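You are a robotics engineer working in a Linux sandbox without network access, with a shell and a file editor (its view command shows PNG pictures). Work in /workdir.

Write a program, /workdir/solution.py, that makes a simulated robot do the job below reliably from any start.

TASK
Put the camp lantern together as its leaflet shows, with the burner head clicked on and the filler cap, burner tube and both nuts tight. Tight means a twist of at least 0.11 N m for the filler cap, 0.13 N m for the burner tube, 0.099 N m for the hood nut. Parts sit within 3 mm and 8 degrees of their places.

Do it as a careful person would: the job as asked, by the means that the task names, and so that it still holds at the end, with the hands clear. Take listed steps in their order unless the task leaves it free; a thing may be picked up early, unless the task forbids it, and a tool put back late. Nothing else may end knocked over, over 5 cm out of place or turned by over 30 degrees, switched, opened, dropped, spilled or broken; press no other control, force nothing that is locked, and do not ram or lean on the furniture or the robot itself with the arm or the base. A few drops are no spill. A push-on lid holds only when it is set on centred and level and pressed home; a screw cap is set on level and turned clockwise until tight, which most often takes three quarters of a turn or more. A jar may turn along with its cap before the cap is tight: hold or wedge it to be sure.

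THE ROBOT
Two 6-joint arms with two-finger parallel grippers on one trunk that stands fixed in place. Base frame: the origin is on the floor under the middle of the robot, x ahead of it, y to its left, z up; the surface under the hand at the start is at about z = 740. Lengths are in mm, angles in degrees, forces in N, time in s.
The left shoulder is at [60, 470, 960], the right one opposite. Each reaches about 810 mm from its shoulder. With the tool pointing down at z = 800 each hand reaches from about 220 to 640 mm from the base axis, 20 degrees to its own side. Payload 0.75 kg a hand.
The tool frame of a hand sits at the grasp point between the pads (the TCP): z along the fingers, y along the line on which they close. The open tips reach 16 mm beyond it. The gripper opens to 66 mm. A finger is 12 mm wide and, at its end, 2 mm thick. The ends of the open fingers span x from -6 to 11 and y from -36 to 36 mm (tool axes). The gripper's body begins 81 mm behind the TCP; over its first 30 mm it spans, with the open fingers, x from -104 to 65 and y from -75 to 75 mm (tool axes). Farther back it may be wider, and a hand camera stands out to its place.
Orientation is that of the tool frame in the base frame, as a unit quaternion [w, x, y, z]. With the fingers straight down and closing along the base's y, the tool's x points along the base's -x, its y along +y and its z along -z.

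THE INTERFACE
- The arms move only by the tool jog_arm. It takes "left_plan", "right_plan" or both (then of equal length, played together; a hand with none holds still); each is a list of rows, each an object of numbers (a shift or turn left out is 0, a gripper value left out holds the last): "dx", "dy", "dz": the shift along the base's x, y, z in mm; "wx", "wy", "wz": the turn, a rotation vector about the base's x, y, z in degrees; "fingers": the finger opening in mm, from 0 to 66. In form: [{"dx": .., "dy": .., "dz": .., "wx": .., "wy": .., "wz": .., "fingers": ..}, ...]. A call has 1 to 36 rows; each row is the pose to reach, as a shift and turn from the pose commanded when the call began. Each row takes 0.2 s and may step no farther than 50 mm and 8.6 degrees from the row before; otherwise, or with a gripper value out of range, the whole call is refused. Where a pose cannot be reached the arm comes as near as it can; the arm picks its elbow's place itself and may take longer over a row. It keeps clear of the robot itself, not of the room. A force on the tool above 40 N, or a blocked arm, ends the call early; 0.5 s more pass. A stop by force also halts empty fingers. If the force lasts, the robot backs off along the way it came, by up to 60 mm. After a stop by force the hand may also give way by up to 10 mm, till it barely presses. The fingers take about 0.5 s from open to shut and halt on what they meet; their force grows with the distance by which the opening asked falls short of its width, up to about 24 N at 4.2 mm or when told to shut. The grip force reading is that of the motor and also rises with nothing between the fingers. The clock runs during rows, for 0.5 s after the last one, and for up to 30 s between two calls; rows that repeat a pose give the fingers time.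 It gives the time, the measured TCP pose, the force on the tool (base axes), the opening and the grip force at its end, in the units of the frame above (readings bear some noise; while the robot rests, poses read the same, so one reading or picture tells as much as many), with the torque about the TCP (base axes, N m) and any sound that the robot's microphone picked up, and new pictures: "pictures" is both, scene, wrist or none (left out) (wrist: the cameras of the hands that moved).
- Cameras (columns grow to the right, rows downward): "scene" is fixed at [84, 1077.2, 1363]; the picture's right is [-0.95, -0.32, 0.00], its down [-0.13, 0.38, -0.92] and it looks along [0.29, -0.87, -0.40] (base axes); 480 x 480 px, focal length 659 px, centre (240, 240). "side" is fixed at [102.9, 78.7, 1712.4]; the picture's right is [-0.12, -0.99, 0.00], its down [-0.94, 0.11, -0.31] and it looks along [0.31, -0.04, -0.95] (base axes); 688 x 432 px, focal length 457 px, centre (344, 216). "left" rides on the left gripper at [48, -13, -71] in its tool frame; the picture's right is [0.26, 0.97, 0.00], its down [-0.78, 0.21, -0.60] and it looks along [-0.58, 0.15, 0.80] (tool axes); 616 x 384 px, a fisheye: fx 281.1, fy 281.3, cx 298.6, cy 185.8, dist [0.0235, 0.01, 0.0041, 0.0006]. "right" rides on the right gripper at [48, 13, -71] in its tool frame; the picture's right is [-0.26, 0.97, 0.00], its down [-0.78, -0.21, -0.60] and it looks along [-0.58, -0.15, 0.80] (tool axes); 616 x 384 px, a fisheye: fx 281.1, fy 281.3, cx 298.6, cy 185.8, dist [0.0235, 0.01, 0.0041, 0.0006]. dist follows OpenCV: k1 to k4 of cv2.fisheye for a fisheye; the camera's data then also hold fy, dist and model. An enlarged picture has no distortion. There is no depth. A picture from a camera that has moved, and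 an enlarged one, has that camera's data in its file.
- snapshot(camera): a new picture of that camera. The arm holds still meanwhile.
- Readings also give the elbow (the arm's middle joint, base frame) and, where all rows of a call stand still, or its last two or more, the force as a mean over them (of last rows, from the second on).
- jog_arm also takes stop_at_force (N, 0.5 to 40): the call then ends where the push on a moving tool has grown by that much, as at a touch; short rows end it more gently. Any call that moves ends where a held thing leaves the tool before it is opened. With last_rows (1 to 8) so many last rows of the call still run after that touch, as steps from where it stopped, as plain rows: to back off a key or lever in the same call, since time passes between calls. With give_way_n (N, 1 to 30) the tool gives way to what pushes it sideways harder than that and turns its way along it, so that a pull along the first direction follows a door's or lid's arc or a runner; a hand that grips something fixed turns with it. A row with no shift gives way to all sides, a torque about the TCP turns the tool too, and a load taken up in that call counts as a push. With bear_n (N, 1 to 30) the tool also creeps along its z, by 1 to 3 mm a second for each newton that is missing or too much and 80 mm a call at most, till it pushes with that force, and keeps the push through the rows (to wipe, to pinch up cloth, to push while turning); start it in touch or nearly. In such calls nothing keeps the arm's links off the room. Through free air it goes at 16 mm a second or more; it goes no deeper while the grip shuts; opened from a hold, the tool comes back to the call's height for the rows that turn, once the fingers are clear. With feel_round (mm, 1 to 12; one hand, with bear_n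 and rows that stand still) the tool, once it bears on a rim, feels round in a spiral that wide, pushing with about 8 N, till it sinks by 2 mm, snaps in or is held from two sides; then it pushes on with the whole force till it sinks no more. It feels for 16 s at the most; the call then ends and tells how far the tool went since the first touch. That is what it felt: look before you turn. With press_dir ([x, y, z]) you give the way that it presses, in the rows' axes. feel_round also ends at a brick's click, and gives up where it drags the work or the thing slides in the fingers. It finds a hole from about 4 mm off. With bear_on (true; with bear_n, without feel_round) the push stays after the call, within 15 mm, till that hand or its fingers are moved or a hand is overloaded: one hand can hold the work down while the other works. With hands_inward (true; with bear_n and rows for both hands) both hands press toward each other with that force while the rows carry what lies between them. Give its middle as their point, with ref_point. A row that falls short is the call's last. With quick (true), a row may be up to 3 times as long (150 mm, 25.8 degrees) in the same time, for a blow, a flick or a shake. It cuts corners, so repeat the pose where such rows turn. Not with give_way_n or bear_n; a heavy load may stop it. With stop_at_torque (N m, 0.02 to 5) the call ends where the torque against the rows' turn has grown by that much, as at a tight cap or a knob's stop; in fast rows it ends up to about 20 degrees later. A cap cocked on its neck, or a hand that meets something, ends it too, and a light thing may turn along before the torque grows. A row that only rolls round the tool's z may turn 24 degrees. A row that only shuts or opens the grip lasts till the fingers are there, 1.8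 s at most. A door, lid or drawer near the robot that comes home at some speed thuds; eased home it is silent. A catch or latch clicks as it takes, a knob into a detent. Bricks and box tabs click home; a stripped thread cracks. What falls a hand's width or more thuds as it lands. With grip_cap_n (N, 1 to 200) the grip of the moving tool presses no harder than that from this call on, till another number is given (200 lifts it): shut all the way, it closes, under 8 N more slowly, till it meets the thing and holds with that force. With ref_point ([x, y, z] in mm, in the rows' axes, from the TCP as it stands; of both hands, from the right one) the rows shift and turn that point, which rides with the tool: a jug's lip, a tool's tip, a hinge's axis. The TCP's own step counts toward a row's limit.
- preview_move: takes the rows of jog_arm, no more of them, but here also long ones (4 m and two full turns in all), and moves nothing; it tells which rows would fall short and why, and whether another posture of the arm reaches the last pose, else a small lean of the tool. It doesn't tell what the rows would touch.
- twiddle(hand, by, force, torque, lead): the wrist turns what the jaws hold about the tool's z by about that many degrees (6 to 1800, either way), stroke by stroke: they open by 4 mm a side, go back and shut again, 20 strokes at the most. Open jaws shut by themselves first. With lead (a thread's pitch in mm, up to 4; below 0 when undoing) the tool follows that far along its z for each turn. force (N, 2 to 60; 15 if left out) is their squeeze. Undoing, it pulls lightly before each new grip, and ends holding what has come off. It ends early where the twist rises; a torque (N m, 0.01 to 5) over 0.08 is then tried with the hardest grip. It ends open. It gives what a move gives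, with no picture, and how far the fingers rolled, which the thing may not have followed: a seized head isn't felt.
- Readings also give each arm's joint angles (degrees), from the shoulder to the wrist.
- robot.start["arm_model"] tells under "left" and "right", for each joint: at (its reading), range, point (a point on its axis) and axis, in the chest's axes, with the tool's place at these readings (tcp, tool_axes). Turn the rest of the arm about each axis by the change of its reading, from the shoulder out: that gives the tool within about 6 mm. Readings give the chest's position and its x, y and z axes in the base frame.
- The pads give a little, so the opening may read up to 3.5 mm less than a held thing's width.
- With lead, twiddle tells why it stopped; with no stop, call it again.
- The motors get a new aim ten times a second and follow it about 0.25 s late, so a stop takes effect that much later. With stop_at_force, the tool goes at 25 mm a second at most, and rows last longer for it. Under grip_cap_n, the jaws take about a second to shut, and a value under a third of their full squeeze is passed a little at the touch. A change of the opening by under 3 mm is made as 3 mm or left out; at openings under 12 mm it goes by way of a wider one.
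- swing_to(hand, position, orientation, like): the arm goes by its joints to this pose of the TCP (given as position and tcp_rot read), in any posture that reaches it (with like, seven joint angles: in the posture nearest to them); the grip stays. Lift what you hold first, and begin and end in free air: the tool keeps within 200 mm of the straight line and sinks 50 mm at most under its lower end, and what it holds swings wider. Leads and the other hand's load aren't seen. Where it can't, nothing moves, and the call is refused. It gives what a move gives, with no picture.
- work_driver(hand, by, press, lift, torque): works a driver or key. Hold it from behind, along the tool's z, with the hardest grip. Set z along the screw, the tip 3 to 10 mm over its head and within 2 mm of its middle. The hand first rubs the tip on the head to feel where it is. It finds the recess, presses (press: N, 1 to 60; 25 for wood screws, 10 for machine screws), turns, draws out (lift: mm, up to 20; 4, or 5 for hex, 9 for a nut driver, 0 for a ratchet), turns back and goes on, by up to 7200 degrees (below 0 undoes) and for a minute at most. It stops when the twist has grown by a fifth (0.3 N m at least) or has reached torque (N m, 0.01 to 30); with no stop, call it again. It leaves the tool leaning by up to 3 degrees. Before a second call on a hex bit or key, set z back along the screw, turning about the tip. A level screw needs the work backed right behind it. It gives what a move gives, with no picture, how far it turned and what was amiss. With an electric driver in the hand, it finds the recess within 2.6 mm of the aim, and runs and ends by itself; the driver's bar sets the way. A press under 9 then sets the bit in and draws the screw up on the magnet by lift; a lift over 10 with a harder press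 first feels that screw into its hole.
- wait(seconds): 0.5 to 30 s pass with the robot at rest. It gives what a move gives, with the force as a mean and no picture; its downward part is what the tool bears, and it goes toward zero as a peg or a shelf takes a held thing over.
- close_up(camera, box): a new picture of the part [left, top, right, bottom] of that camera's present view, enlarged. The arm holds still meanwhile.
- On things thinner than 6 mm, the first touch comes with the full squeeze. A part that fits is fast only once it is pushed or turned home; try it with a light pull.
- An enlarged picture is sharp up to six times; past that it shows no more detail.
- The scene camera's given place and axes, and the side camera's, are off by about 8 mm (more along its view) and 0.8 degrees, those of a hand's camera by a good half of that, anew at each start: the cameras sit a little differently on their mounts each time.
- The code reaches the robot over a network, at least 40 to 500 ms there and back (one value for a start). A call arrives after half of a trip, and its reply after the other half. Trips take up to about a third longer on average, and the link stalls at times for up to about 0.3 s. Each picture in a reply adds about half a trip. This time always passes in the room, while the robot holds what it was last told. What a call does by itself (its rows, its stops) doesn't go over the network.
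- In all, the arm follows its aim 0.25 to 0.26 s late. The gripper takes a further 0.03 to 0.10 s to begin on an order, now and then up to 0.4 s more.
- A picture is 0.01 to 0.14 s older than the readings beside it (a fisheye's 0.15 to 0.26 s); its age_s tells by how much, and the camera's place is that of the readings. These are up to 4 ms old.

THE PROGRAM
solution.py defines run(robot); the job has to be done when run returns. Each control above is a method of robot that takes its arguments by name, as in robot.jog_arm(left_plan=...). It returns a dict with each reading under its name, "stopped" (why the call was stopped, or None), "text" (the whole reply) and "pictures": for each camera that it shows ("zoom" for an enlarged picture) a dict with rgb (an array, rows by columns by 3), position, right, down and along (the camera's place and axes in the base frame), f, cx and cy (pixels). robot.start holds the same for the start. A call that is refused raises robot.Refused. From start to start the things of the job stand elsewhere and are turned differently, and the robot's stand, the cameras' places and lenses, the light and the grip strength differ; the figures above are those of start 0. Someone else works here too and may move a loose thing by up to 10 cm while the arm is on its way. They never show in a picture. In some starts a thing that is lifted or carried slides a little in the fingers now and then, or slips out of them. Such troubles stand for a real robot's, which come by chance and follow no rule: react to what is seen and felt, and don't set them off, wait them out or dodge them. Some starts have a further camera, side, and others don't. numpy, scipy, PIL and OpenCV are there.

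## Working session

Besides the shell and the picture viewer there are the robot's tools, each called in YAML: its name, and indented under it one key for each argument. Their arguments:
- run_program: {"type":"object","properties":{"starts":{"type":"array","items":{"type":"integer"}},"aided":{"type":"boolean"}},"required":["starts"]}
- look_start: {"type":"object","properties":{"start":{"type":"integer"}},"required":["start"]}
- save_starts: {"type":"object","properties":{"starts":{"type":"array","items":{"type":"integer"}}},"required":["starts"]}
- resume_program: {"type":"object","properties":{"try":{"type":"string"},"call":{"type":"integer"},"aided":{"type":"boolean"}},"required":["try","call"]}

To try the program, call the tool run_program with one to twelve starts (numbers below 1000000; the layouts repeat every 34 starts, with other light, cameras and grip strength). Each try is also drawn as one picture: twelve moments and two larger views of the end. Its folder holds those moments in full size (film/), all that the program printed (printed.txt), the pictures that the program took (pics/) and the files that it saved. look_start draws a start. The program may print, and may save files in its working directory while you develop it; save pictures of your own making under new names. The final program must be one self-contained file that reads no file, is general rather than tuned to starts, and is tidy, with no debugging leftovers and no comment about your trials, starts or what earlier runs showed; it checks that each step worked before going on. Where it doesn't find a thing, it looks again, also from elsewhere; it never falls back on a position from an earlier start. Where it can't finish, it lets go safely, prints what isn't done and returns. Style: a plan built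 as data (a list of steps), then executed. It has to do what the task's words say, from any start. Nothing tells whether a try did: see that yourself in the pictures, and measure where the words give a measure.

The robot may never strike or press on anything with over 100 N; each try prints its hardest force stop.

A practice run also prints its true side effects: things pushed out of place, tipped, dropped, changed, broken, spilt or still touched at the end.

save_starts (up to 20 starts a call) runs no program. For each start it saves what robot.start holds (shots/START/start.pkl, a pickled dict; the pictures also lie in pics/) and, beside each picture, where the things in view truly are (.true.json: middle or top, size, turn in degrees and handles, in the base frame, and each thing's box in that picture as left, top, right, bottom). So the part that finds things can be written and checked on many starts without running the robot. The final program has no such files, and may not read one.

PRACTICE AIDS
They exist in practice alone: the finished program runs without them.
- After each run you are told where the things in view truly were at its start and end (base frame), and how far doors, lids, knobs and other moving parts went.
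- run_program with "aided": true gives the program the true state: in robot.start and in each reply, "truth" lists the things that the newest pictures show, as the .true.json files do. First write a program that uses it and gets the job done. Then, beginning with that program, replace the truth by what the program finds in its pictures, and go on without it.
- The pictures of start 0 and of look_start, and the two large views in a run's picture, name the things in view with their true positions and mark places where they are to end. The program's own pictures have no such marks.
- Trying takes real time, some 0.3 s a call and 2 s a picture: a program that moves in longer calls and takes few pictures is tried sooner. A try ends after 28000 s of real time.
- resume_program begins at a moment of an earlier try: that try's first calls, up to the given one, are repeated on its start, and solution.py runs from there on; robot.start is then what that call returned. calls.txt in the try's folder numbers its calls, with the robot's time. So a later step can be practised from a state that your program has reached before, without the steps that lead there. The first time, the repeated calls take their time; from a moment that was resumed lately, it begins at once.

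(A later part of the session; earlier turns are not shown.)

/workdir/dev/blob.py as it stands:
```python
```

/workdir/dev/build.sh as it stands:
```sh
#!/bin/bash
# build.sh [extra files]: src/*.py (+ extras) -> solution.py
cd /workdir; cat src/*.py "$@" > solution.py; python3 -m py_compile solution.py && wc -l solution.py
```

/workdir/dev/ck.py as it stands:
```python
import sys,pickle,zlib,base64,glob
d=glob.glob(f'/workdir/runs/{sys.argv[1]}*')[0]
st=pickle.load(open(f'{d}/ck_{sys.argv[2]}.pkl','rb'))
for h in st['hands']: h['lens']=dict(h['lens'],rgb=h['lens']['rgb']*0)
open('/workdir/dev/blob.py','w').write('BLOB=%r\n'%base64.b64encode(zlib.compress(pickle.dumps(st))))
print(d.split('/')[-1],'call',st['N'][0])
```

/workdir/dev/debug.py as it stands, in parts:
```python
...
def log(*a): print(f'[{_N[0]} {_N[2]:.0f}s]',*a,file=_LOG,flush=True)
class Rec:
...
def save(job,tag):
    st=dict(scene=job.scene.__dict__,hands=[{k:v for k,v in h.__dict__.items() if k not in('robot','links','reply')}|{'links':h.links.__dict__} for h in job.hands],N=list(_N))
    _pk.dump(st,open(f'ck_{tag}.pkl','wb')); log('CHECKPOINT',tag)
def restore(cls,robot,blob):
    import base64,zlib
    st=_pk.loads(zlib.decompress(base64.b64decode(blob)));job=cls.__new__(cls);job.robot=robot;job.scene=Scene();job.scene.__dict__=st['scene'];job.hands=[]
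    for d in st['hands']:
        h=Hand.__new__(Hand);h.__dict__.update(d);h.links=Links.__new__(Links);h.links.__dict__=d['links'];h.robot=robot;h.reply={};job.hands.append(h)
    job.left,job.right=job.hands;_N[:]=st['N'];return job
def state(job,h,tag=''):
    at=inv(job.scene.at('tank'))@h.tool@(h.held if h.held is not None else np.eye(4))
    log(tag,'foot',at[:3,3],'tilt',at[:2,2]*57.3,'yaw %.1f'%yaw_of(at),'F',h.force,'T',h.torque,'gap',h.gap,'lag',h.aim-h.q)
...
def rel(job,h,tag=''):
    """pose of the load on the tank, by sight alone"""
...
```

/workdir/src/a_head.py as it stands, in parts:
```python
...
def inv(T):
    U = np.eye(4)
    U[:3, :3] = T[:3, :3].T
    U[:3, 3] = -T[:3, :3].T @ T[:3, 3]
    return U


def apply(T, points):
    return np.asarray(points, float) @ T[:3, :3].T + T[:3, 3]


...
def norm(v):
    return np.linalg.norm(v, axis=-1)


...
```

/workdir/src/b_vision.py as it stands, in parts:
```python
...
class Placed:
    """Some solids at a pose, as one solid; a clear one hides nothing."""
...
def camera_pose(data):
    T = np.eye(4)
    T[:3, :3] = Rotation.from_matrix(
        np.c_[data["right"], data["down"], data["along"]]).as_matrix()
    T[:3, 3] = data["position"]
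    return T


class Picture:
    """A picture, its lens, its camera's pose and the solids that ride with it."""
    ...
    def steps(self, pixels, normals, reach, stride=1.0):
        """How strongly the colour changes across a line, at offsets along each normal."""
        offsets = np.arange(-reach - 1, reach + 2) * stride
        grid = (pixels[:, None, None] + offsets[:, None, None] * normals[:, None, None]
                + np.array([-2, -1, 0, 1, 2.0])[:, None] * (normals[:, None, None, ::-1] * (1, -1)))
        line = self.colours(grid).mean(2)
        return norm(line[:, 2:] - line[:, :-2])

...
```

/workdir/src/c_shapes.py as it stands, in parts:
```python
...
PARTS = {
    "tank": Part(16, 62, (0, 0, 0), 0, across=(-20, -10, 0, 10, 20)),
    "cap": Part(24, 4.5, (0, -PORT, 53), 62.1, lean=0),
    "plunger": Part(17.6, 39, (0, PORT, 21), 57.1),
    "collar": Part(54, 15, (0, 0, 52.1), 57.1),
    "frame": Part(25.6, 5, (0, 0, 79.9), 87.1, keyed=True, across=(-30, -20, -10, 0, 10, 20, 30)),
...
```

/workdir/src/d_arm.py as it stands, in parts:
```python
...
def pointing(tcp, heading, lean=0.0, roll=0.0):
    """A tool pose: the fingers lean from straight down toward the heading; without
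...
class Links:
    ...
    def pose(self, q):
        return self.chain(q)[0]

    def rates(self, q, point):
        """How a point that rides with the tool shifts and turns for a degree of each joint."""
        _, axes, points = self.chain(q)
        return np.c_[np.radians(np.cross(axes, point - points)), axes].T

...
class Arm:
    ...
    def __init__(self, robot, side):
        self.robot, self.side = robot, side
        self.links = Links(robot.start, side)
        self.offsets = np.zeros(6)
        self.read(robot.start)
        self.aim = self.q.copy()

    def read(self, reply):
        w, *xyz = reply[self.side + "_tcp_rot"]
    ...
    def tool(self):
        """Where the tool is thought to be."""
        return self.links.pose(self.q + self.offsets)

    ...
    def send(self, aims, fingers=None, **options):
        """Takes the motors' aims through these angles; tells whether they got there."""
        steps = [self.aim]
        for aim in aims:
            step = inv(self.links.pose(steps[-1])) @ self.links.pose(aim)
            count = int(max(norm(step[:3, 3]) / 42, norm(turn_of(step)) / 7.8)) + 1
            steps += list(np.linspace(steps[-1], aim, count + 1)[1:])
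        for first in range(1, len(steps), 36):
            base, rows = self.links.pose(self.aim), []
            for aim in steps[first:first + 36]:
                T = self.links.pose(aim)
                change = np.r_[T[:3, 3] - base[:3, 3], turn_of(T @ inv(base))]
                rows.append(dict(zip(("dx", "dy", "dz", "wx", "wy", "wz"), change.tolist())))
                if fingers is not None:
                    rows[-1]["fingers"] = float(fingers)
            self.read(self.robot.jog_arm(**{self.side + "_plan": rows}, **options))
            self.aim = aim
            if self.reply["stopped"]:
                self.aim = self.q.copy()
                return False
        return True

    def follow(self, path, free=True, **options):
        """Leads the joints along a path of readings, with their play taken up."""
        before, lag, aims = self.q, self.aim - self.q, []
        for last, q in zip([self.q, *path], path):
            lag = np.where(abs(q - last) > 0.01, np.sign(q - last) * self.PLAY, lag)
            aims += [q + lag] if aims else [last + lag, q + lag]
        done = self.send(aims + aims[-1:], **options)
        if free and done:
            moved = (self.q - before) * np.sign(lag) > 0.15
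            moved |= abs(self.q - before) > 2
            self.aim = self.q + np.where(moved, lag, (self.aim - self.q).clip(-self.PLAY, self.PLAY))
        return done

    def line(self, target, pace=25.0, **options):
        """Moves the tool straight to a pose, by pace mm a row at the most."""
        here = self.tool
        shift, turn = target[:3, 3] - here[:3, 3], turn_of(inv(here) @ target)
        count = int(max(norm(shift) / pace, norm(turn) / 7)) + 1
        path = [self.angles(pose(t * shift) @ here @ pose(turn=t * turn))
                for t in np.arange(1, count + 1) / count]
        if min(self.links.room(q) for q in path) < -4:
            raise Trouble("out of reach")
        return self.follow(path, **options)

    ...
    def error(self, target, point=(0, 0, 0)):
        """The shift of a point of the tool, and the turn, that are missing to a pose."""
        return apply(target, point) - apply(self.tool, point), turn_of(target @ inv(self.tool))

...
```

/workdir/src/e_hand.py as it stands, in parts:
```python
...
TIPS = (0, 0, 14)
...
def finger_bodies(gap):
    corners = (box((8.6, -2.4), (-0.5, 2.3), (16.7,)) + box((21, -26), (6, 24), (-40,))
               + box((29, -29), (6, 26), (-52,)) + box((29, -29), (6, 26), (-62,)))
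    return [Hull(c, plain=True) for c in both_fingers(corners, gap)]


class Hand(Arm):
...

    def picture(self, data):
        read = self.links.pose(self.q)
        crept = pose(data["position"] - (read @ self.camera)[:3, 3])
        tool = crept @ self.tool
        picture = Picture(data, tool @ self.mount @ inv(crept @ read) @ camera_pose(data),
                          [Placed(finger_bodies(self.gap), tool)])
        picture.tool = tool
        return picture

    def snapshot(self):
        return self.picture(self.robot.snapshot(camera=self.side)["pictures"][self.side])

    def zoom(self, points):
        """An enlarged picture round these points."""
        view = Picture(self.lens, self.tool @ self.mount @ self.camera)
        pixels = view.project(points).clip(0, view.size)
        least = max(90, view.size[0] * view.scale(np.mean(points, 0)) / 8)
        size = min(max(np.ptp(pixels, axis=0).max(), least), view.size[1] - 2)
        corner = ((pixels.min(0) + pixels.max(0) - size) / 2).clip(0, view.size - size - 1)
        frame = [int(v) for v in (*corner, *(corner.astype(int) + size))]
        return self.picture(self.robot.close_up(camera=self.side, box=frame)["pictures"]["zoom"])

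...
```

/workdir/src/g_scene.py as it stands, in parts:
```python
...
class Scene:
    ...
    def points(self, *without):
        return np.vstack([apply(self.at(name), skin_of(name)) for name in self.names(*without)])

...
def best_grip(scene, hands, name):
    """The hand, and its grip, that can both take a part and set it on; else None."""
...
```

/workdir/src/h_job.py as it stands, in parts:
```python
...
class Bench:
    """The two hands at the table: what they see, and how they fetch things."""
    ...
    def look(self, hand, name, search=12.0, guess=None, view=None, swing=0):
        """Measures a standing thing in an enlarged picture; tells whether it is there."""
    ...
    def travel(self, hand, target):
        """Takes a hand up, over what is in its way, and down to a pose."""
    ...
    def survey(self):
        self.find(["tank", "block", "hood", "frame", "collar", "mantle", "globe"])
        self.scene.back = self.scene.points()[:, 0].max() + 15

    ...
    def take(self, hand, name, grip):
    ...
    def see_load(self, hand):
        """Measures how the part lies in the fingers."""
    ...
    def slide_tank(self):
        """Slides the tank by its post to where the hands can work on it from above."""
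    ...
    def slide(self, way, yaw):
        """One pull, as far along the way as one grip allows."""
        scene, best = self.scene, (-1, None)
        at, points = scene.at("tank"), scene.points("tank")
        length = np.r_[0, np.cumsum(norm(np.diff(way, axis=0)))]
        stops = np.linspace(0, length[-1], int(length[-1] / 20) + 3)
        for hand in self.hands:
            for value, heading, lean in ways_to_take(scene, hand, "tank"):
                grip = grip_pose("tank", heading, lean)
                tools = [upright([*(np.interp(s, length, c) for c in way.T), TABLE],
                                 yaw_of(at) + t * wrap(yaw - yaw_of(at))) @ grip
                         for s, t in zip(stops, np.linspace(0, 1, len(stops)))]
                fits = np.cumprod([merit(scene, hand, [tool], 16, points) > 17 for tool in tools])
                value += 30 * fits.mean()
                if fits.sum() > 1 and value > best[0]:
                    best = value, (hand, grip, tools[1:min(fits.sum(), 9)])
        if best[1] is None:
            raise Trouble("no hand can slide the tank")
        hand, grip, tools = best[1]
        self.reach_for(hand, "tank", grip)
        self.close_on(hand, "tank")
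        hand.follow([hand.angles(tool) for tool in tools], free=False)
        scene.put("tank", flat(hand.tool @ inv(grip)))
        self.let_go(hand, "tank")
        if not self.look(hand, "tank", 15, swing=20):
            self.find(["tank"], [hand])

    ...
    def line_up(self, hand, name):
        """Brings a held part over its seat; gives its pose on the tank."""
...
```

```bash
cd /workdir && grep -e '^---' -e left_position -e 'left_joint a' -e left_contact -e '^time' runs/022_start1/replies.txt | tr '\n' ' ' | sed 's/--- /\n/g; s/left_//g' | grep -v snapshot | cut -c1-230
```

```text
84 wait {'seconds': 2} time: 118.6 position: [278.7, -12.3, 825.3] contact_force: [-3.9, 8.4, 0.2] joint angles: [66.2, 42.7, 0.0, 69.8, -1.6, 66.0, -26.7] 
85 jog_arm {'plan': 1, 'pictures': 'wrist'} time: 119.6 position: [278.7, -12.4, 825.4] contact_force: [-3.9, 7.5, 0.4] joint angles: [66.2, 42.7, 0.0, 69.8, -1.6, 66.0, -26.7] 
87 jog_arm {'plan': 5} time: 121.5 position: [279.8, -15.4, 885.6] contact_force: [-0.8, 1.0, -4.2] joint angles: [66.1, 39.0, 0.0, 64.7, -1.4, 74.5, -26.8] 
88 wait {'seconds': 2} time: 124.1 position: [280.1, -16.3, 887.0] contact_force: [0.2, 0.3, -3.2] joint angles: [66.1, 38.9, 0.0, 64.5, -1.4, 74.6, -26.8] 
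89 jog_arm {'plan': 1, 'pictures': 'wrist'} time: 125.0 position: [280.3, -16.5, 887.5] contact_force: [0.7, -0.5, -3.5] joint angles: [66.1, 38.9, 0.0, 64.5, -1.4, 74.6, -26.8] 
91 jog_arm {'plan': 15} time: 128.8 position: [280.8, -18.7, 903.6] contact_force: [-4.6, 9.9, -1.4] joint angles: [65.4, 38.8, 0.0, 61.5, 0.8, 77.8, -117.9] 
92 wait {'seconds': 2} time: 131.5 position: [281.0, -18.7, 904.3] contact_force: [-3.4, 6.8, -1.7] joint angles: [65.4, 38.8, 0.0, 61.4, 0.9, 77.9, -117.9] 
93 jog_arm {'plan': 1, 'pictures': 'wrist'} time: 132.3 position: [281.1, -18.8, 904.4] contact_force: [-3.7, 6.5, -1.6] joint angles: [65.4, 38.8, 0.0, 61.3, 0.9, 77.9, -117.9] 
95 jog_arm {'plan': 28} time: 138.8 position: [280.7, -19.4, 908.1] contact_force: [-4.4, 7.4, 0.0] joint angles: [65.3, 39.2, 0.0, 59.9, 1.1, 79.6, 61.7] 
96 wait {'seconds': 2} time: 141.4 position: [280.9, -19.6, 908.1] contact_force: [-3.1, 6.8, -1.1] joint angles: [65.3, 39.2, 0.0, 59.8, 1.1, 79.6, 61.7] 
97 jog_arm {'plan': 1, 'pictures': 'wrist'} time: 142.2 position: [280.9, -19.7, 908.1] contact_force: [-2.6, 5.3, -0.7] joint angles: [65.3, 39.2, 0.0, 59.8, 1.1, 79.6, 61.7] 
99 jog_arm {'plan': 15} time: 146.0 position: [281.6, -20.2, 907.1] contact_force: [1.2, -2.7, 1.2] joint angles: [65.3, 39.3, 0.0, 59.9, 1.1, 79.2, -28.1] 
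100 wait {'seconds': 2} time: 148.6 position: [281.4, -20.1, 906.6] contact_force: [0.6, -1.6, 1.6] joint angles: [65.3, 39.3, 0.0, 60.0, 1.1, 79.2, -28.1] 
101 jog_arm {'plan': 1, 'pictures': 'wrist'} time: 149.5 position: [281.4, -20.0, 906.5] contact_force: [-0.9, 1.9, -0.2] joint angles: [65.3, 39.3, 0.0, 60.0, 1.1, 79.2, -28.1] 
103 jog_arm {'plan': 22} time: 154.7 position: [275.2, 381.3, 1004.8] contact_force: [5.5, -2.1, 2.5] joint angles: [23.8, -23.6, 0.0, 124.0, -1.6, 78.7, 10.6] 
104 wait {'seconds': 2} time: 157.3 position: [274.9, 381.6, 1004.5] contact_force: [5.2, -3.1, 1.8] joint angles: [23.8, -23.7, 0.0, 124.1, -1.6, 78.7, 10.6] 
105 jog_arm {'plan': 1, 'pictures': 'wrist'} time: 158.2 position: [274.8, 381.7, 1004.4] contact_force: [5.0, -2.8, 1.5] joint angles: [23.8, -23.7, 0.0, 124.1, -1.6, 78.7, 10.6] 
```

```bash
cd /workdir && python3 - <<'E'
p='src/d_arm.py';s=open(p).read()
s=s.replace('''        self.aim = self.q.copy()

    def read(''','''        self.aim, self.sag, self.tracked = self.q.copy(), np.array([0, -0.3, -0.5, 0, 0, 0]), True

    def read(''')
s=s.replace('''            base, rows = self.links.pose(self.aim), []
            for aim in steps[first:first + 36]:
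                T = self.links.pose(aim)
''','''            base, rows = self.links.pose(self.aim + self.sag), []
            for aim in steps[first:first + 36]:
                T = self.links.pose(aim + self.sag)
''')
s=s.replace('''                self.aim = self.q.copy()
                return False''','''                self.aim, self.tracked = self.q.copy(), False
                return False''')
s=s.replace('''            self.aim = self.q + np.where(moved, lag, (self.aim - self.q).clip(-self.PLAY, self.PLAY))
''','''            aim = self.q + np.where(moved, lag, (self.aim - self.q).clip(-self.PLAY, self.PLAY))
            self.sag = self.sag + self.tracked * (self.aim - aim)
            self.aim, self.tracked = aim, self.tracked or moved[1:5].all()
''')
open(p,'w').write(s)
p='src/e_hand.py';s=open(p).read()
old=s[s.index("    def picture(self, data):"):s.index("    def zoom(self, points):")]
new='''    def picture(self, data):
        at = self.links.pose(self.q) @ self.camera
        at[:3, :3] = camera_pose(data)[:3, :3]
        picture = Picture(data, self.tool @ self.mount @ inv(self.links.pose(self.q)) @ at,
                          [Placed(finger_bodies(self.gap), self.tool)])
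        picture.tool = self.tool
        return picture

    def snapshot(self):
        self.read(self.robot.wait(seconds=0.5))
        return self.picture(self.robot.snapshot(camera=self.side)["pictures"][self.side])

'''
s=s.replace(old,new)
s=s.replace('''        """An enlarged picture round these points."""
''','''        """An enlarged picture round these points."""
        self.read(self.robot.wait(seconds=0.5))
''')
open(p,'w').write(s)
E
cat > dev/x4.py <<'E'
def run(robot):
    robot=Rec(robot); job=Bench(robot); hand=job.left
    T=pointing((290,0,830),-45,0,0)
    job.travel(hand,pose((0,0,60))@T); log('sag',hand.sag)
    hand.line(T,8); log('sag',hand.sag, hand.error(T))
    for a in (90,-90):
        q=hand.q; hand.line(hand.tool@pose(turn=(0,0,a))); log('roll',hand.q-q,hand.sag)
    hand.line(pose((0,0,-10))@T,4); hand.read(robot.wait(seconds=4))
    P=lambda:apply(hand.links.pose(hand.q),TIPS)
    for j,st in((0,.03),(4,.08)):
      for jig in (0,.7):
        for sg in (1,-1):
            out=[];q0=hand.q.copy();a=hand.aim.copy();a[1]=hand.q[1]+.3
            for k in range(12):
                a=a.copy();a[j]+=sg*st*(1+(k<3));b=a.copy();b[1]-=jig
                hand.send([b,a,a]); out.append((hand.q-q0)[j]/st)
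            log('joint',j,'jig',jig,np.round(out,1),'others',hand.q-q0)
E
dev/build.sh dev/debug.py dev/x4.py
```

```text
1466 solution.py
```

run_program:
  starts: [1]

```text
start 1: the program ran to its end; ended at 142 s after 103 calls; force stops 0; side effects: none; picture: runs/023_start1/film.png
truly, at the start (base frame, mm): pump plunger middle [414.0, 252.0, 770.0], turned -123.0 degrees; slotted collar middle [618.0, 252.0, 754.0], turned -97.0 degrees; lantern frame middle [461.0, -133.0, 782.0], turned -63.0 degrees; hard mantle middle [558.0, 97.0, 754.0], turned -71.0 degrees; glass globe middle [596.0, -284.0, 774.0], turned -98.0 degrees; lantern hood middle [589.0, -169.0, 748.0], turned -103.0 degrees; filler cap middle [383.0, 203.0, 774.0], turned -123.0 degrees; burner tube middle [352.0, 154.0, 781.0], turned -123.0 degrees; burner head middle [416.0, 113.0, 774.0], turned -123.0 degrees; hood nut middle [478.0, 211.0, 777.0], turned -123.0 degrees; hood nut middle [447.0, 162.0, 777.0], turned -123.0 degrees; drilled parts block middle [415.0, 183.0, 757.0], turned -123.0 degrees; lantern tank middle [523.0, 0.0, 789.0], turned -90.0 degrees
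truly, at the end (base frame, mm): pump plunger middle [414.0, 252.0, 770.0], turned -123.0 degrees; slotted collar middle [618.0, 252.0, 754.0], turned -97.0 degrees; lantern frame middle [461.0, -133.0, 782.0], turned -63.0 degrees; hard mantle middle [558.0, 97.0, 754.0], turned -71.0 degrees; glass globe middle [596.0, -284.0, 774.0], turned -98.0 degrees; lantern hood middle [589.0, -169.0, 748.0], turned -103.0 degrees; filler cap middle [383.0, 203.0, 774.0], turned -123.0 degrees; burner tube middle [352.0, 154.0, 781.0], turned -123.0 degrees; burner head middle [416.0, 113.0, 774.0], turned -123.0 degrees; hood nut middle [478.0, 211.0, 777.0], turned -123.0 degrees; hood nut middle [447.0, 162.0, 777.0], turned -123.0 degrees; drilled parts block middle [415.0, 183.0, 757.0], turned -123.0 degrees; lantern tank middle [523.0, 0.0, 789.0], turned -90.0 degrees; friction plate middle [460.0, -438.0, 754.0], turned -76.0 degrees; long plate rest middle [460.0, -510.0, 746.0], turned -90.0 degrees; friction plate middle [460.0, -582.0, 754.0], turned -90.0 degrees
```

```bash
cd /workdir && cut -c1-230 runs/023_start1/out.txt
```

```text
[2 8s] sag [-0.12 -0.83 -1.26  0.02  0.24  0.1 ]
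[3 10s] sag [-0.22 -0.89 -0.72  0.12 -0.01 -0.17] (array([-1.4,  1.5, -2.1]), array([0.26, 0.02, 0.13]))
[4 14s] roll [-0.02  0.18  0.2  -0.02 -0.13 89.82] [-0.22 -1.07 -0.92  0.14 -0.01  0.01]
[5 18s] roll [ -0.07   0.13   0.3    0.04  -0.34 -89.42] [-0.22 -1.07 -1.22  0.14  0.34 -0.58]
[19 38s] joint 0 jig 0 [0.9 0.8 1.1 0.3 1.6 1.7 3.4 3.5 3.5 5.2 5.8 6. ] others [ 0.18 -0.09  0.3  -0.09 -0.28 -0.15]
[31 53s] joint 0 jig 0 [ 0.3  0.3  0.5  0.5  0.  -0.2 -0.5 -1.  -1.  -1.5 -1.  -1. ] others [-0.03  0.06 -0.23 -0.    0.18 -0.03]
[43 68s] joint 0 jig 0.7 [ 0.4  0.8 -1.3  0.9  0.1 -0.2  0.6  1.3  1.4  0.7  3.1  5.3] others [ 0.16 -0.09  0.22  0.09 -0.05  0.08]
[55 82s] joint 0 jig 0.7 [ 1.3  0.4 -0.1 -3.2 -4.2 -4.2 -7.4 -6.8 -6.5 -7.2 -5.7 -7.4] others [-0.22  0.03 -0.06 -0.09 -0.05 -0.29]
[67 97s] joint 4 jig 0 [ 0.1  5.3  5.8  5.9  5.8  6.   5.3  4.9 12.3 12.8 13.1 13.1] others [-0.06 -0.12  0.12 -0.03  1.05  0.06]
[79 112s] joint 4 jig 0 [ 0.1 -1.1 -1.4 -1.1 -0.7 -5.2 -4.9 -4.5 -8.5 -8.6 -8.6 -8. ] others [-0.02  0.   -0.17 -0.05 -0.64 -0.11]
[91 127s] joint 4 jig 0.7 [-2.8 -2.4 -2.4 -1.1  3.8  4.1  1.5  8.2  5.4  5.4  6.4  9.7] others [-0.01 -0.1   0.21 -0.04  0.78  0.  ]
[103 142s] joint 4 jig 0.7 [ -5.   -7.1 -10.   -9.2 -11.  -13.7 -13.6 -14.6 -14.4 -10.7 -16.2 -17.9] others [ 0.03 -0.12  0.01 -0.   -1.43  0.03]
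```

```bash
cd /workdir && cat > dev/x4.py <<'E'
def run(robot):
    robot=Rec(robot); job=Bench(robot); hand=job.left
    T=pointing((290,0,830),-45,0,0)
    job.travel(hand,pose((0,0,60))@T)
    hand.line(T,8)
    hand.line(pose((0,0,-10))@T,4); hand.read(robot.wait(seconds=4))
    for j,st in((0,.03),(4,.08),(1,.04)):
      for jig in (1.3,3):
        for sg in (1,-1) if j!=1 else (1,):
            out=[];q0=hand.q.copy();a=hand.aim.copy();a[1]=hand.q[1]+(.3 if j!=1 else 1.22)
            for k in range(12):
                a=a.copy();a[j]+=sg*st*(1+(k<3));b=a.copy();b[5]-=jig
                hand.send([b,a]); out.append((hand.q-q0)[j]/st)
            log('joint',j,'jig',jig,np.round(out,1),'others',hand.q-q0)
E
dev/build.sh dev/debug.py dev/x4.py
```

```text
1463 solution.py
```

run_program:
  starts: [1]

```text
start 1: the program ran to its end; ended at 141 s after 125 calls; force stops 0; side effects: none; picture: runs/024_start1/film.png
truly, at the start (base frame, mm): pump plunger middle [414.0, 252.0, 770.0], turned -123.0 degrees; slotted collar middle [618.0, 252.0, 754.0], turned -97.0 degrees; lantern frame middle [461.0, -133.0, 782.0], turned -63.0 degrees; hard mantle middle [558.0, 97.0, 754.0], turned -71.0 degrees; glass globe middle [596.0, -284.0, 774.0], turned -98.0 degrees; lantern hood middle [589.0, -169.0, 748.0], turned -103.0 degrees; filler cap middle [383.0, 203.0, 774.0], turned -123.0 degrees; burner tube middle [352.0, 154.0, 781.0], turned -123.0 degrees; burner head middle [416.0, 113.0, 774.0], turned -123.0 degrees; hood nut middle [478.0, 211.0, 777.0], turned -123.0 degrees; hood nut middle [447.0, 162.0, 777.0], turned -123.0 degrees; drilled parts block middle [415.0, 183.0, 757.0], turned -123.0 degrees; lantern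 tank middle [523.0, 0.0, 789.0], turned -90.0 degrees
truly, at the end (base frame, mm): pump plunger middle [414.0, 252.0, 770.0], turned -123.0 degrees; slotted collar middle [618.0, 252.0, 754.0], turned -97.0 degrees; lantern frame middle [461.0, -133.0, 782.0], turned -63.0 degrees; hard mantle middle [558.0, 97.0, 754.0], turned -71.0 degrees; glass globe middle [596.0, -284.0, 774.0], turned -98.0 degrees; lantern hood middle [589.0, -169.0, 748.0], turned -103.0 degrees; filler cap middle [383.0, 203.0, 774.0], turned -123.0 degrees; burner tube middle [352.0, 154.0, 781.0], turned -123.0 degrees; burner head middle [416.0, 113.0, 774.0], turned -123.0 degrees; hood nut middle [478.0, 211.0, 777.0], turned -123.0 degrees; hood nut middle [447.0, 162.0, 777.0], turned -123.0 degrees; drilled parts block middle [415.0, 183.0, 757.0], turned -123.0 degrees; lantern tank middle [523.0, 0.0, 789.0], turned -90.0 degrees; friction plate middle [460.0, -438.0, 754.0], turned -76.0 degrees; long plate rest middle [460.0, -510.0, 746.0], turned -90.0 degrees; friction plate middle [460.0, -582.0, 754.0], turned -90.0 degrees
```

```bash
cd /workdir && cut -c1-230 runs/024_start1/out.txt
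```

```text
[17 29s] joint 0 jig 1.3 [-1.6 -1.8 -2.  -2.3 -0.7 -1.   0.7  1.9  1.3  2.7  2.1  5. ] others [ 0.15  0.04 -0.13  0.1   0.33 -0.66]
[29 41s] joint 0 jig 1.3 [-0.7 -0.7 -0.2 -1.9 -0.9 -1.4 -5.  -5.7 -4.9 -6.2 -9.6 -7.8] others [-0.23  0.09 -0.03  0.09  0.01  0.34]
[41 54s] joint 0 jig 3 [-1.  -0.5  0.7  1.4  2.1  2.1  2.7  5.   4.9  6.9  5.9  5.9] others [ 0.18 -0.    0.11  0.09 -0.03 -0.37]
[53 66s] joint 0 jig 3 [ 0.4  0.8  0.6  1.2  1.6  0.2 -1.  -1.8 -3.6 -3.9 -5.  -6.9] others [-0.21  0.1  -0.02 -0.08  0.01  0.08]
[65 79s] joint 4 jig 1.3 [ 5.8  0.9  6.   5.8  8.7  9.   8.3  6.4  9.8 10.7 11.2 16.6] others [ 0.    0.08 -0.11  0.08  1.33  0.01]
[77 91s] joint 4 jig 1.3 [ -3.9  -5.5 -11.1 -10.5 -10.  -11.1 -10.9 -10.6 -10.3  -9.8 -10.7 -11.5] others [ 0.   -0.01  0.04 -0.14 -0.92 -0.09]
[89 103s] joint 4 jig 3 [-1.3 -0.8 -1.4 -0.1  0.4  4.6  1.7  6.5  4.7  6.6  6.1  8.1] others [-0.04  0.16 -0.08  0.14  0.65  0.27]
[101 116s] joint 4 jig 3 [ -2.3  -3.5  -6.9 -10.1 -11.1 -10.3 -11.8 -11.8 -14.6 -10.8 -13.4 -11. ] others [ 0.03  0.06  0.1  -0.13 -0.88  0.08]
[113 128s] joint 1 jig 1.3 [10.  12.2 15.8 16.1 20.5 19.5 19.9 19.7 22.2 24.8 25.7 27.6] others [ 0.    1.1  -0.02 -0.03 -0.19 -0.19]
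[125 141s] joint 1 jig 3 [ 8.6 17.7 20.  20.8 21.2 21.2 22.7 25.7 24.2 26.6 27.  26.6] others [-0.    1.06  0.09  0.08 -0.02  0.07]
```

```bash
cd /workdir && python3 - <<'E'
p='src/d_arm.py';s=open(p).read()
s=s.replace('''        if free and done:
''','''        if done:
''')
s=s.replace('''            aim = self.q + np.where(moved, lag, (self.aim - self.q).clip(-self.PLAY, self.PLAY))
''','''            aim = self.q + np.where(moved, lag, (self.aim - self.q).clip(-self.PLAY, self.PLAY))
            aim = np.where(free, aim, self.aim)
''')
s+='''
    def steer(self, point, goal, slack=0.3):
        """One step that takes a point of the tool to a goal by waist, shoulder and wrist.
        If something stops it above the goal, the shoulder presses it there lightly."""
        here = apply(self.tool, point)
        J = self.links.rates(self.q + self.offsets, here)[:3]
        shoulder = np.linalg.solve(J[:, [0, 1, 4]], goal - here)[1]
        likely = np.clip(shoulder, -1, 1.5 / abs(J[2, 1])) * (self.aim[1] - self.q[1] < self.PLAY[1] + 0.2)
        step = np.zeros(6)
        step[[0, 4]] = np.linalg.solve(J[:2, [0, 4]], (goal - here - likely * J[:, 1])[:2])
        step *= abs(step) * norm(J.T) > slack
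        step[1] = max(shoulder, 0.02)
        self.follow([self.q + step], free=np.arange(6) != 1)
        return apply(self.tool, point)
'''
open(p,'w').write(s)
E
cat > dev/x4.py <<'E'
SEARCH=[(0,0)]+[(r*np.cos(a),r*np.sin(a)) for r,n in((1.2,6),(2.3,10)) for a in np.arange(n)*2*np.pi/n]
def run(robot):
    robot=Rec(robot); job=Bench(robot); sc=job.scene; part=PARTS['cap']
    try:
        job.survey(); job.slide_tank(); save(job,'slid')
        hand,grip=best_grip(job.scene,job.hands,'cap')
        job.take(hand,'cap',grip)
        seat=job.line_up(hand,'cap'); save(job,'over')
        def tool(h,off=(0,0)): return sc.at('tank')@pose((*off,h-seat[2,3]))@seat@inv(hand.held)
        for off in [(0,0),(0,0),(1,0),(0,-1),(-2,0),(0,2)]:
            log('=====',off)
            hand.line(tool(part.entry+14,off),4); job.look(hand,'tank',5); job.see_load(hand)
            hand.line(tool(part.entry+4,off),3); state(job,hand,'over')
            foot=hand.held[:3,3]
            def go(z,d=(0,0)):
                p=hand.steer(foot,apply(sc.at('tank'),(*(np.add(off,d)+part.seat[:2]),z))); p=apply(inv(sc.at('tank')),p)
                log('   z %.1f'%z,np.add(off,d),'->',p-(*part.seat[:2],0),'F',hand.force,'lag',(hand.aim-hand.q)[1].round(2)); return p[2]
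            for z in (3,2,1,0,-1,-2,-3.5,-5): h=go(part.entry+z)
            for d in SEARCH:
                if h<part.entry-3.2: break
                for _ in range(2): h=go(part.entry-5.5,d)
            rel(job,hand)
    except Exception: log(_tb.format_exc()); print(_tb.format_exc()[-300:])
E
dev/build.sh dev/debug.py dev/x4.py
```

```text
1487 solution.py
```

run_program:
  starts: [1]

```text
start 1: the program ran to its end; ended at 291 s after 232 calls; force stops 0; side effects: lantern filler is still touched; lantern filler does not stay where it was left; picture: runs/025_start1/film.png
truly, at the start (base frame, mm): pump plunger middle [414.0, 252.0, 770.0], turned -123.0 degrees; slotted collar middle [618.0, 252.0, 754.0], turned -97.0 degrees; lantern frame middle [461.0, -133.0, 782.0], turned -63.0 degrees; hard mantle middle [558.0, 97.0, 754.0], turned -71.0 degrees; glass globe middle [596.0, -284.0, 774.0], turned -98.0 degrees; lantern hood middle [589.0, -169.0, 748.0], turned -103.0 degrees; filler cap middle [383.0, 203.0, 774.0], turned -123.0 degrees; burner tube middle [352.0, 154.0, 781.0], turned -123.0 degrees; burner head middle [416.0, 113.0, 774.0], turned -123.0 degrees; hood nut middle [478.0, 211.0, 777.0], turned -123.0 degrees; hood nut middle [447.0, 162.0, 777.0], turned -123.0 degrees; drilled parts block middle [415.0, 183.0, 757.0], turned -123.0 degrees; lantern tank middle [523.0, 0.0, 789.0], turned -90.0 degrees
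truly, at the end (base frame, mm): pump plunger middle [414.0, 252.0, 770.0], turned -123.0 degrees; slotted collar middle [618.0, 252.0, 754.0], turned -97.0 degrees; lantern frame middle [461.0, -133.0, 782.0], turned -63.0 degrees; hard mantle middle [558.0, 97.0, 754.0], turned -71.0 degrees; glass globe middle [596.0, -284.0, 774.0], turned -98.0 degrees; lantern hood middle [589.0, -169.0, 748.0], turned -103.0 degrees; filler cap middle [279.0, 2.0, 807.0], turned 179.0 degrees; burner tube middle [352.0, 154.0, 781.0], turned -123.0 degrees; burner head middle [416.0, 113.0, 774.0], turned -123.0 degrees; hood nut middle [478.0, 211.0, 777.0], turned -123.0 degrees; hood nut middle [447.0, 162.0, 777.0], turned -123.0 degrees; lantern tank middle [287.0, 42.0, 789.0], turned -111.0 degrees; drilled parts block middle [415.0, 183.0, 757.0], turned -123.0 degrees; friction plate middle [460.0, -438.0, 754.0], turned -76.0 degrees; long plate rest middle [460.0, -510.0, 746.0], turned -90.0 degrees; friction plate middle [460.0, -582.0, 754.0], turned -90.0 degrees
```

```bash
cd /workdir && sed -n '/CHECKPOINT over/,$p' runs/025_start1/out.txt | grep -v -e offsets -e look -e settle | sed 's/  */ /g; s/gap 2.\..//; s/yaw [-0-9.]*//; s/ T \[[^]]*\]//; s/^\[[^]]*\]//' | cut -c1-150 | head -110
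```

```text
 CHECKPOINT over
 ===== (0, 0)
 held cap [-1.07 0.17 13.92] [ -0.21 -1.12 -57.29]
 over foot [ -0.39 -42.72 66.94] tilt [0.19 0.13]  F [ 0.7 -1.4 2.7]  lag [ 0.1 1.22 0.28 -0.14 -0.14 0.08]
 z 65.1 [0 0] -> [-1.3 0.24 65.05] F [ 0. -0.1 1.9] lag 1.46
 z 64.1 [0 0] -> [-0.22 0.29 64.43] F [ 0.8 -1.5 1.7] lag 1.21
 z 63.1 [0 0] -> [-0.06 0.45 63.93] F [-1.5 2.4 2.2] lag 1.32
 z 62.1 [0 0] -> [ 0.59 -0.12 61.92] F [-0.4 2.4 1.3] lag 1.19
 z 61.1 [0 0] -> [ 1.03 -0.53 61.6 ] F [-0.3 1.4 1.7] lag 1.33
 z 60.1 [0 0] -> [-0.57 0.83 60.44] F [-2.4 5.8 2.3] lag 1.26
 z 58.6 [0 0] -> [ 0.24 0.47 59.83] F [-0.8 2. 1.9] lag 1.29
 z 57.1 [0 0] -> [ 0.69 -0.3 58.21] F [-0.6 0.2 2.1] lag 1.4
 SIGHT foot [ 0.63 -40.97 57.76] tilt [0.19 0.16] shares 0.68 0.85 tank moved [-0.08 -0.21 0.28 -0. -0.05 -0.04] slip [ 0.08 0.06 -0.13]
 ===== (0, 0)
 held cap [-1.04 0.19 13.93] [ -0.2 -0.98 -57.29]
 over foot [ 1.08 -41.78 67.72] tilt [-0.3 0.24]  F [ 1.6 -2.4 3.5]  lag [-0.1 1.22 0.28 0.14 -0.14 -0.08]
 z 65.1 [0 0] -> [-0.55 0.33 64.94] F [ 0.6 -0.7 2.2] lag 1.29
 z 64.1 [0 0] -> [-1.09 1.04 62.13] F [-1. 2.1 1.3] lag 0.99
 z 63.1 [0 0] -> [-0.8 0.46 61.71] F [-1.2 3. 0.9] lag 1.24
 z 62.1 [0 0] -> [-0.27 -0. 60.49] F [-1.4 2. 2.2] lag 1.08
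 z 61.1 [0 0] -> [-0.01 -0.39 60.09] F [-1. 1.8 0.8] lag 1.22
 z 60.1 [0 0] -> [-0.01 -0.08 59.69] F [-1.6 3. 1.1] lag 1.25
 z 58.6 [0 0] -> [-0.16 0.03 59.39] F [1.3 0.9 1.9] lag 1.24
 z 57.1 [0 0] -> [ 0.04 -0.17 57.88] F [ 0.9 -0.4 3. ] lag 1.39
 SIGHT foot [ 0.37 -41.23 57.3 ] tilt [-0.16 -0.2 ] shares 0.65 0.84 tank moved [-0.34 -0.01 0.28 -0.02 -0.08 -0.12] slip [-0.11 0.01 -0.2 ]
 ===== (1, 0)
 held cap [-0.96 0.29 13.89] [ -0.26 -0.83 -57.29]
 over foot [ 3.13 -41.95 68.68] tilt [-0.07 0.35]  F [ 1.1 -2.5 2.7]  lag [ 0.1 1.22 0.28 0.14 -0.14 0.03]
 z 65.1 [1 0] -> [ 0.14 1.58 63.43] F [-0.8 1.3 1.4] lag 1.22
 z 64.1 [1 0] -> [-0.19 0.54 61.39] F [-0.6 3.2 1.7] lag 1.07
 z 63.1 [1 0] -> [ 0.37 0.02 60.97] F [-0.3 -0.4 2.2] lag 1.25
 z 62.1 [1 0] -> [ 1.18 0.43 60.77] F [-1.4 0. 2. ] lag 1.17
 z 61.1 [1 0] -> [ 0.85 0.65 60.08] F [-1. 2.3 2.2] lag 1.17
 z 60.1 [1 0] -> [ 0.8 0.52 59.88] F [-0.3 1.7 2.9] lag 1.21
 z 58.6 [1 0] -> [ 0.84 0.11 59.58] F [-2.9 7.1 3.3] lag 1.27
 z 57.1 [1 0] -> [ 0.87 -0.2 57.37] F [-0.2 0.9 1.8] lag 1.25
 SIGHT foot [ 0.71 -41.28 57.07] tilt [ 0.29 -0.05] shares 0.66 0.86 tank moved [ 0.08 -0.09 0.11 -0.02 -0.06 -0.01] slip [-0.12 0.03 -0.1 ]
 ===== (0, -1)
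 held cap [-1.28 0.28 13.77] [ -0.1 -0.79 -57.29]
 over foot [ -1.01 -42.26 66.73] tilt [ 0.17 -0.02]  F [ 0.4 -2.7 2.6]  lag [-0.02 1.22 0.28 0.14 -0.14 -0.08]
 z 65.1 [ 0 -1] -> [-1.27 -0.13 64.25] F [-1.1 1.1 2.1] lag 1.12
 z 64.1 [ 0 -1] -> [-1.1 0.62 60.64] F [-3.2 6.2 1.9] lag 0.9
 z 63.1 [ 0 -1] -> [ 0.05 -0.4 58.2 ] F [-1.9 3.9 1.8] lag 0.97
 z 62.1 [ 0 -1] -> [-0.47 -0.33 57.02] F [-0.8 3.1 2. ] lag 1.05
 z 61.1 [ 0 -1] -> [-1.27 0.3 55.53] F [ 1.7 -3. 8.3] lag 1.12
 z 60.1 [ 0 -1] -> [-1.27 0.3 55.53] F [-1.2 3.2 7.3] lag 1.24
 z 58.6 [ 0 -1] -> [-1.27 0.3 55.53] F [-3.4 9.1 5.2] lag 1.24
 z 57.1 [ 0 -1] -> [-1.06 0.14 55.52] F [-0.8 3.8 10.3] lag 1.27
 SIGHT foot [ 0.6 -41.63 55.48] tilt [ 0.22 -0.13] shares 0.67 0.86 tank moved [-0.58 0.97 -0.06 -0.01 -0.07 -1.04] slip [0.12 0.05 0.12]
 ===== (-2, 0)
 held cap [-1.08 0.23 13.86] [ 0.19 -1.12 -57.29]
 over foot [ -0.88 -41.71 66.09] tilt [-0.41 0.11]  F [ 1.3 -3. 2.5]  lag [ 0.1 1.22 0.28 -0.14 -0.14 0.08]
 z 65.1 [-2 0] -> [-2.51 0.8 64.82] F [0. 1.3 2. ] lag 1.29
 z 64.1 [-2 0] -> [-2.48 0.25 64.31] F [-0.9 0.2 1.8] lag 1.26
 z 63.1 [-2 0] -> [-2.23 -0.53 63.79] F [0.2 0.1 2.4] lag 1.25
 z 62.1 [-2 0] -> [-1.83 -0.89 63.38] F [ 0.9 -0.1 1.5] lag 1.46
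 z 61.1 [-2 0] -> [-2.9 0.43 63.11] F [-0.5 1.2 1.4] lag 1.43
 z 60.1 [-2 0] -> [-1.34 -0.93 62.67] F [ 0.7 -3. 2.3] lag 1.54
 z 58.6 [-2 0] -> [-4.25 1.37 60.55] F [-1.3 2.4 3.8] lag 1.45
 z 57.1 [-2 0] -> [-4.01 1.22 60.56] F [-4.4 9.5 5.1] lag 1.57
 z 56.6 [-2 0] -> [-1.5 -0.37 60.41] F [-3.7 6.1 4.3] lag 1.62
 z 56.6 [-2 0] -> [ 0.11 -0.25 58.59] F [ 0.8 -1.1 2.4] lag 1.46
 SIGHT foot [ 0.38 -41.04 58.4 ] tilt [-0.25 0.61] shares 0.66 0.85 tank moved [-0.25 -0.08 -0.06 -0.02 -0.04 -0.04] slip [ 0.11 0.08 -0.05]
 ===== (0, 2)
 held cap [-1.2 0.34 13.77] [ 0.34 -1.02 -57.29]
 over foot [ 1.07 -37.96 66.49] tilt [-0.16 -0.3 ]  F [-1. 4.2 1.7]  lag [-0.1 1.22 0.28 0.14 -0.14 -0.23]
 z 65.1 [0 2] -> [ 0.09 2.64 65.89] F [ 0.4 -0.6 1.2] lag 1.39
 z 64.1 [0 2] -> [-0.69 2.63 64.4 ] F [-1.8 4.3 1.8] lag 1.21
 z 63.1 [0 2] -> [-0.81 2.61 62.6 ] F [-3.3 6.8 0.7] lag 1.14
 z 62.1 [0 2] -> [ 1.07 0.46 61.86] F [0.4 1.7 1.7] lag 1.19
 z 61.1 [0 2] -> [-0.14 1.69 61.08] F [-0.8 2.8 2.3] lag 1.3
 z 60.1 [0 2] -> [-0.51 1.91 60.7 ] F [-0.7 0.8 1.4] lag 1.21
 z 58.6 [0 2] -> [-0.42 1.95 60.5 ] F [-2.3 5.9 4.7] lag 1.42
 z 57.1 [0 2] -> [ 0.23 1.31 60.48] F [-1.1 2.2 6.3] lag 1.57
 z 56.6 [0 2] -> [ 0.29 1.43 60.48] F [-1.5 1. 6.1] lag 1.66
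 z 56.6 [0 2] -> [ 0.08 1.59 60.49] F [ 1.9 -5.1 8.5] lag 1.62
 z 56.6 [1.2 2. ] -> [ 0.14 1.72 60.49] F [-4.6 7.2 5. ] lag 1.66
 z 56.6 [1.2 2. ] -> [ 0.44 1.69 60.39] F [-1. -1.9 8.3] lag 1.62
 z 56.6 [0.6 3.04] -> [ 0.48 1.73 60.31] F [ 0.4 -3.3 7.4] lag 1.69
 z 56.6 [0.6 3.04] -> [ 0.26 2.74 60.12] F [ 0.1 -5.7 9.2] lag 1.7
 z 56.6 [-0.6 3.04] -> [-1. 4.7 60.47] F [-4.2 7.1 3.6] lag 1.54
 z 56.6 [-0.6 3.04] -> [ 1.13 3.73 60.5 ] F [-0.2 1.7 7.2] lag 1.68
 z 56.6 [-1.2 2. ] -> [ 1.07 3.69 60.52] F [ 1.5 -0.4 7.2] lag 1.6
 z 56.6 [-1.2 2. ] -> [ 0.58 3.92 60.51] F [ 3.6 -2.1 8.3] lag 1.61
 z 56.6 [-0.6 0.96] -> [ 0.42 3.49 60.38] F [ 1.9 3.8 10.1] lag 1.63
 z 56.6 [-0.6 0.96] -> [-1.25 0.95 60.38] F [-1.3 8.2 5.6] lag 1.63
 z 56.6 [0.6 0.96] -> [-0.43 -1.55 59.94] F [0.3 1.8 5.8] lag 1.57
 z 56.6 [0.6 0.96] -> [-0.36 -1.15 59.66] F [ 2.6 -4.6 4.7] lag 1.58
 z 56.6 [2.3 2. ] -> [ 0.15 -0.43 59.08] F [ 0.7 -3.6 3.1] lag 1.48
 z 56.6 [2.3 2. ] -> [ 0.13 -0.16 58.89] F [-1.4 -1.8 2.2] lag 1.54
 SIGHT foot [ 0.45 -40.87 58.67] tilt [-0.18 0.79] shares 0.66 0.84 tank moved [-0.33 -0.03 -0.02 -0.03 -0.05 -0.16] slip [ 0.11 -0.13 -0.07]
```

```bash
cd /workdir && python3 - <<'E'
p='src/d_arm.py';s=open(p).read()
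old=s[s.index("    def follow(self, path"):s.index("    def line(self, target")]
new='''    def follow(self, path, loaded=False, **options):
        """Leads the joints along a path of readings, with their play taken up."""
        before, lag, aims = self.q, self.aim - self.q, []
        for last, q in zip([self.q, *path], path):
            lag = np.where(abs(q - last) > 0.01, np.sign(q - last) * self.PLAY, lag)
            aims += [q + lag] if aims else [last + lag, q + lag]
        done = self.send(aims + aims[-1:], **options)
        if done and not loaded:
            self.find_aim(before, lag, range(6))
        return done

    def find_aim(self, before, lag, joints):
        """Joints that have just moved freely show where their aims truly lie."""
        moved = ((self.q - before) * np.sign(lag) > 0.15) | (abs(self.q - before) > 2)
        lag = np.where(moved, lag, (self.aim - self.q).clip(-self.PLAY, self.PLAY))
        off = np.where(np.isin(range(6), joints), self.q + lag - self.aim, 0)
        self.aim, self.sag = self.aim + off, self.sag - self.tracked * off
        self.tracked |= moved[1:5].all()

'''
s=s.replace(old,new)
old=s[s.index("    def steer(self"):]
new='''    def steer(self, point, goal, slack=0.3):
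        """One step that lowers a point of the tool to a goal by waist, shoulder and wrist.
        If something stops it above the goal, the shoulder presses it there lightly."""
        before, here, lag = self.q, apply(self.tool, point), self.aim - self.q
        J = self.links.rates(self.q + self.offsets, here)[:3]
        sink = np.linalg.solve(J[:, [0, 1, 4]], goal - here)[1]
        likely = np.clip(sink, 0, 2 / abs(J[2, 1])) * (lag[1] < self.PLAY[1] + 0.22)
        step = np.zeros(6)
        step[[0, 4]] = np.linalg.solve(J[:2, [0, 4]], (goal - here - likely * J[:, 1])[:2])
        step *= abs(step) * norm(J.T) > slack
        lag = np.where(step != 0, np.sign(step) * self.PLAY, lag)
        step[1], lag[1] = sink, self.PLAY[1]
        self.send([self.q + lag + step] * 2)
        self.find_aim(before, lag, [0, 4])
'''
s=s.replace(old,new)
open(p,'w').write(s)
p='src/h_job.py';s=open(p).read()
s=s.replace("free=False","loaded=True");open(p,'w').write(s)
E
python3 dev/ck.py 025_start1 over
cat > dev/x4.py <<'E'
def run(robot):
    robot=Rec(robot); job=restore(Bench,robot,BLOB); hand=job.left; sc=job.scene; part=PARTS['cap']
    try:
        foot=hand.held[:3,3]
        def go(z,d=(0,0)):
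            hand.steer(foot,apply(sc.at('tank'),(*(np.add(d,part.seat[:2])),z))); p=apply(inv(sc.at('tank'))@hand.tool,foot)
            log('   z %.1f'%z,'->',p-(*part.seat[:2],0),'F',hand.force,'lag',(hand.aim-hand.q)[1].round(2)); return p[2]
        for z in (64,63,62,61,60,59,58,57,55,53,52,52): h=go(z)
        rel(job,hand); save(job,'on')
        def roll(a,**k):
            n=int(abs(a)/7)+1; d=np.array([0,0,0,0,0,a])
            return hand.send([hand.aim+d*t/n for t in range(1,n+1)],**k)
        first=True
        for k in range(9):
            for j in range(2 if first else 4):
                ok=roll(25,stop_at_torque=0.2); state(job,hand,'turn')
                if not ok: break
            if not ok: break
            first=False
            hand.grip(32); roll(-100); hand.grip(0)
        rel(job,hand); save(job,'tight')
    except Exception: log(_tb.format_exc()); print(_tb.format_exc()[-300:])
E
dev/build.sh dev/debug.py dev/blob.py dev/x4.py
```

```text
025_start1 call 118
1491 solution.py
```

resume_program:
  try: "025_start1"
  call: 118

```text
start 1: the program ran to its end; ended at 283 s after 77 calls; force stops 0; side effects: lantern fount is still touched; lantern filler is still touched; picture: runs/026_start1/film.png
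truly, at the start (base frame, mm): pump plunger middle [414.0, 252.0, 770.0], turned -123.0 degrees; slotted collar middle [618.0, 252.0, 754.0], turned -97.0 degrees; lantern frame middle [461.0, -133.0, 782.0], turned -63.0 degrees; hard mantle middle [558.0, 97.0, 754.0], turned -71.0 degrees; glass globe middle [596.0, -284.0, 774.0], turned -98.0 degrees; lantern hood middle [589.0, -169.0, 748.0], turned -103.0 degrees; filler cap middle [383.0, 203.0, 774.0], turned -123.0 degrees; burner tube middle [352.0, 154.0, 781.0], turned -123.0 degrees; burner head middle [416.0, 113.0, 774.0], turned -123.0 degrees; hood nut middle [478.0, 211.0, 777.0], turned -123.0 degrees; hood nut middle [447.0, 162.0, 777.0], turned -123.0 degrees; drilled parts block middle [415.0, 183.0, 757.0], turned -123.0 degrees; lantern tank middle [523.0, 0.0, 789.0], turned -90.0 degrees
truly, at the end (base frame, mm): pump plunger middle [414.0, 252.0, 770.0], turned -123.0 degrees; slotted collar middle [618.0, 252.0, 754.0], turned -97.0 degrees; lantern frame middle [461.0, -133.0, 782.0], turned -63.0 degrees; hard mantle middle [558.0, 97.0, 754.0], turned -71.0 degrees; glass globe middle [596.0, -284.0, 774.0], turned -98.0 degrees; lantern hood middle [589.0, -169.0, 748.0], turned -103.0 degrees; filler cap middle [279.0, 3.0, 801.0], turned 114.0 degrees; burner tube middle [352.0, 154.0, 781.0], turned -123.0 degrees; burner head middle [416.0, 113.0, 774.0], turned -123.0 degrees; hood nut middle [478.0, 211.0, 777.0], turned -123.0 degrees; hood nut middle [447.0, 162.0, 777.0], turned -123.0 degrees; lantern tank middle [288.0, 43.0, 789.0], turned -112.0 degrees; drilled parts block middle [415.0, 183.0, 757.0], turned -123.0 degrees; friction plate middle [460.0, -438.0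, 754.0], turned -76.0 degrees; long plate rest middle [460.0, -510.0, 746.0], turned -90.0 degrees; friction plate middle [460.0, -582.0, 754.0], turned -90.0 degrees
```

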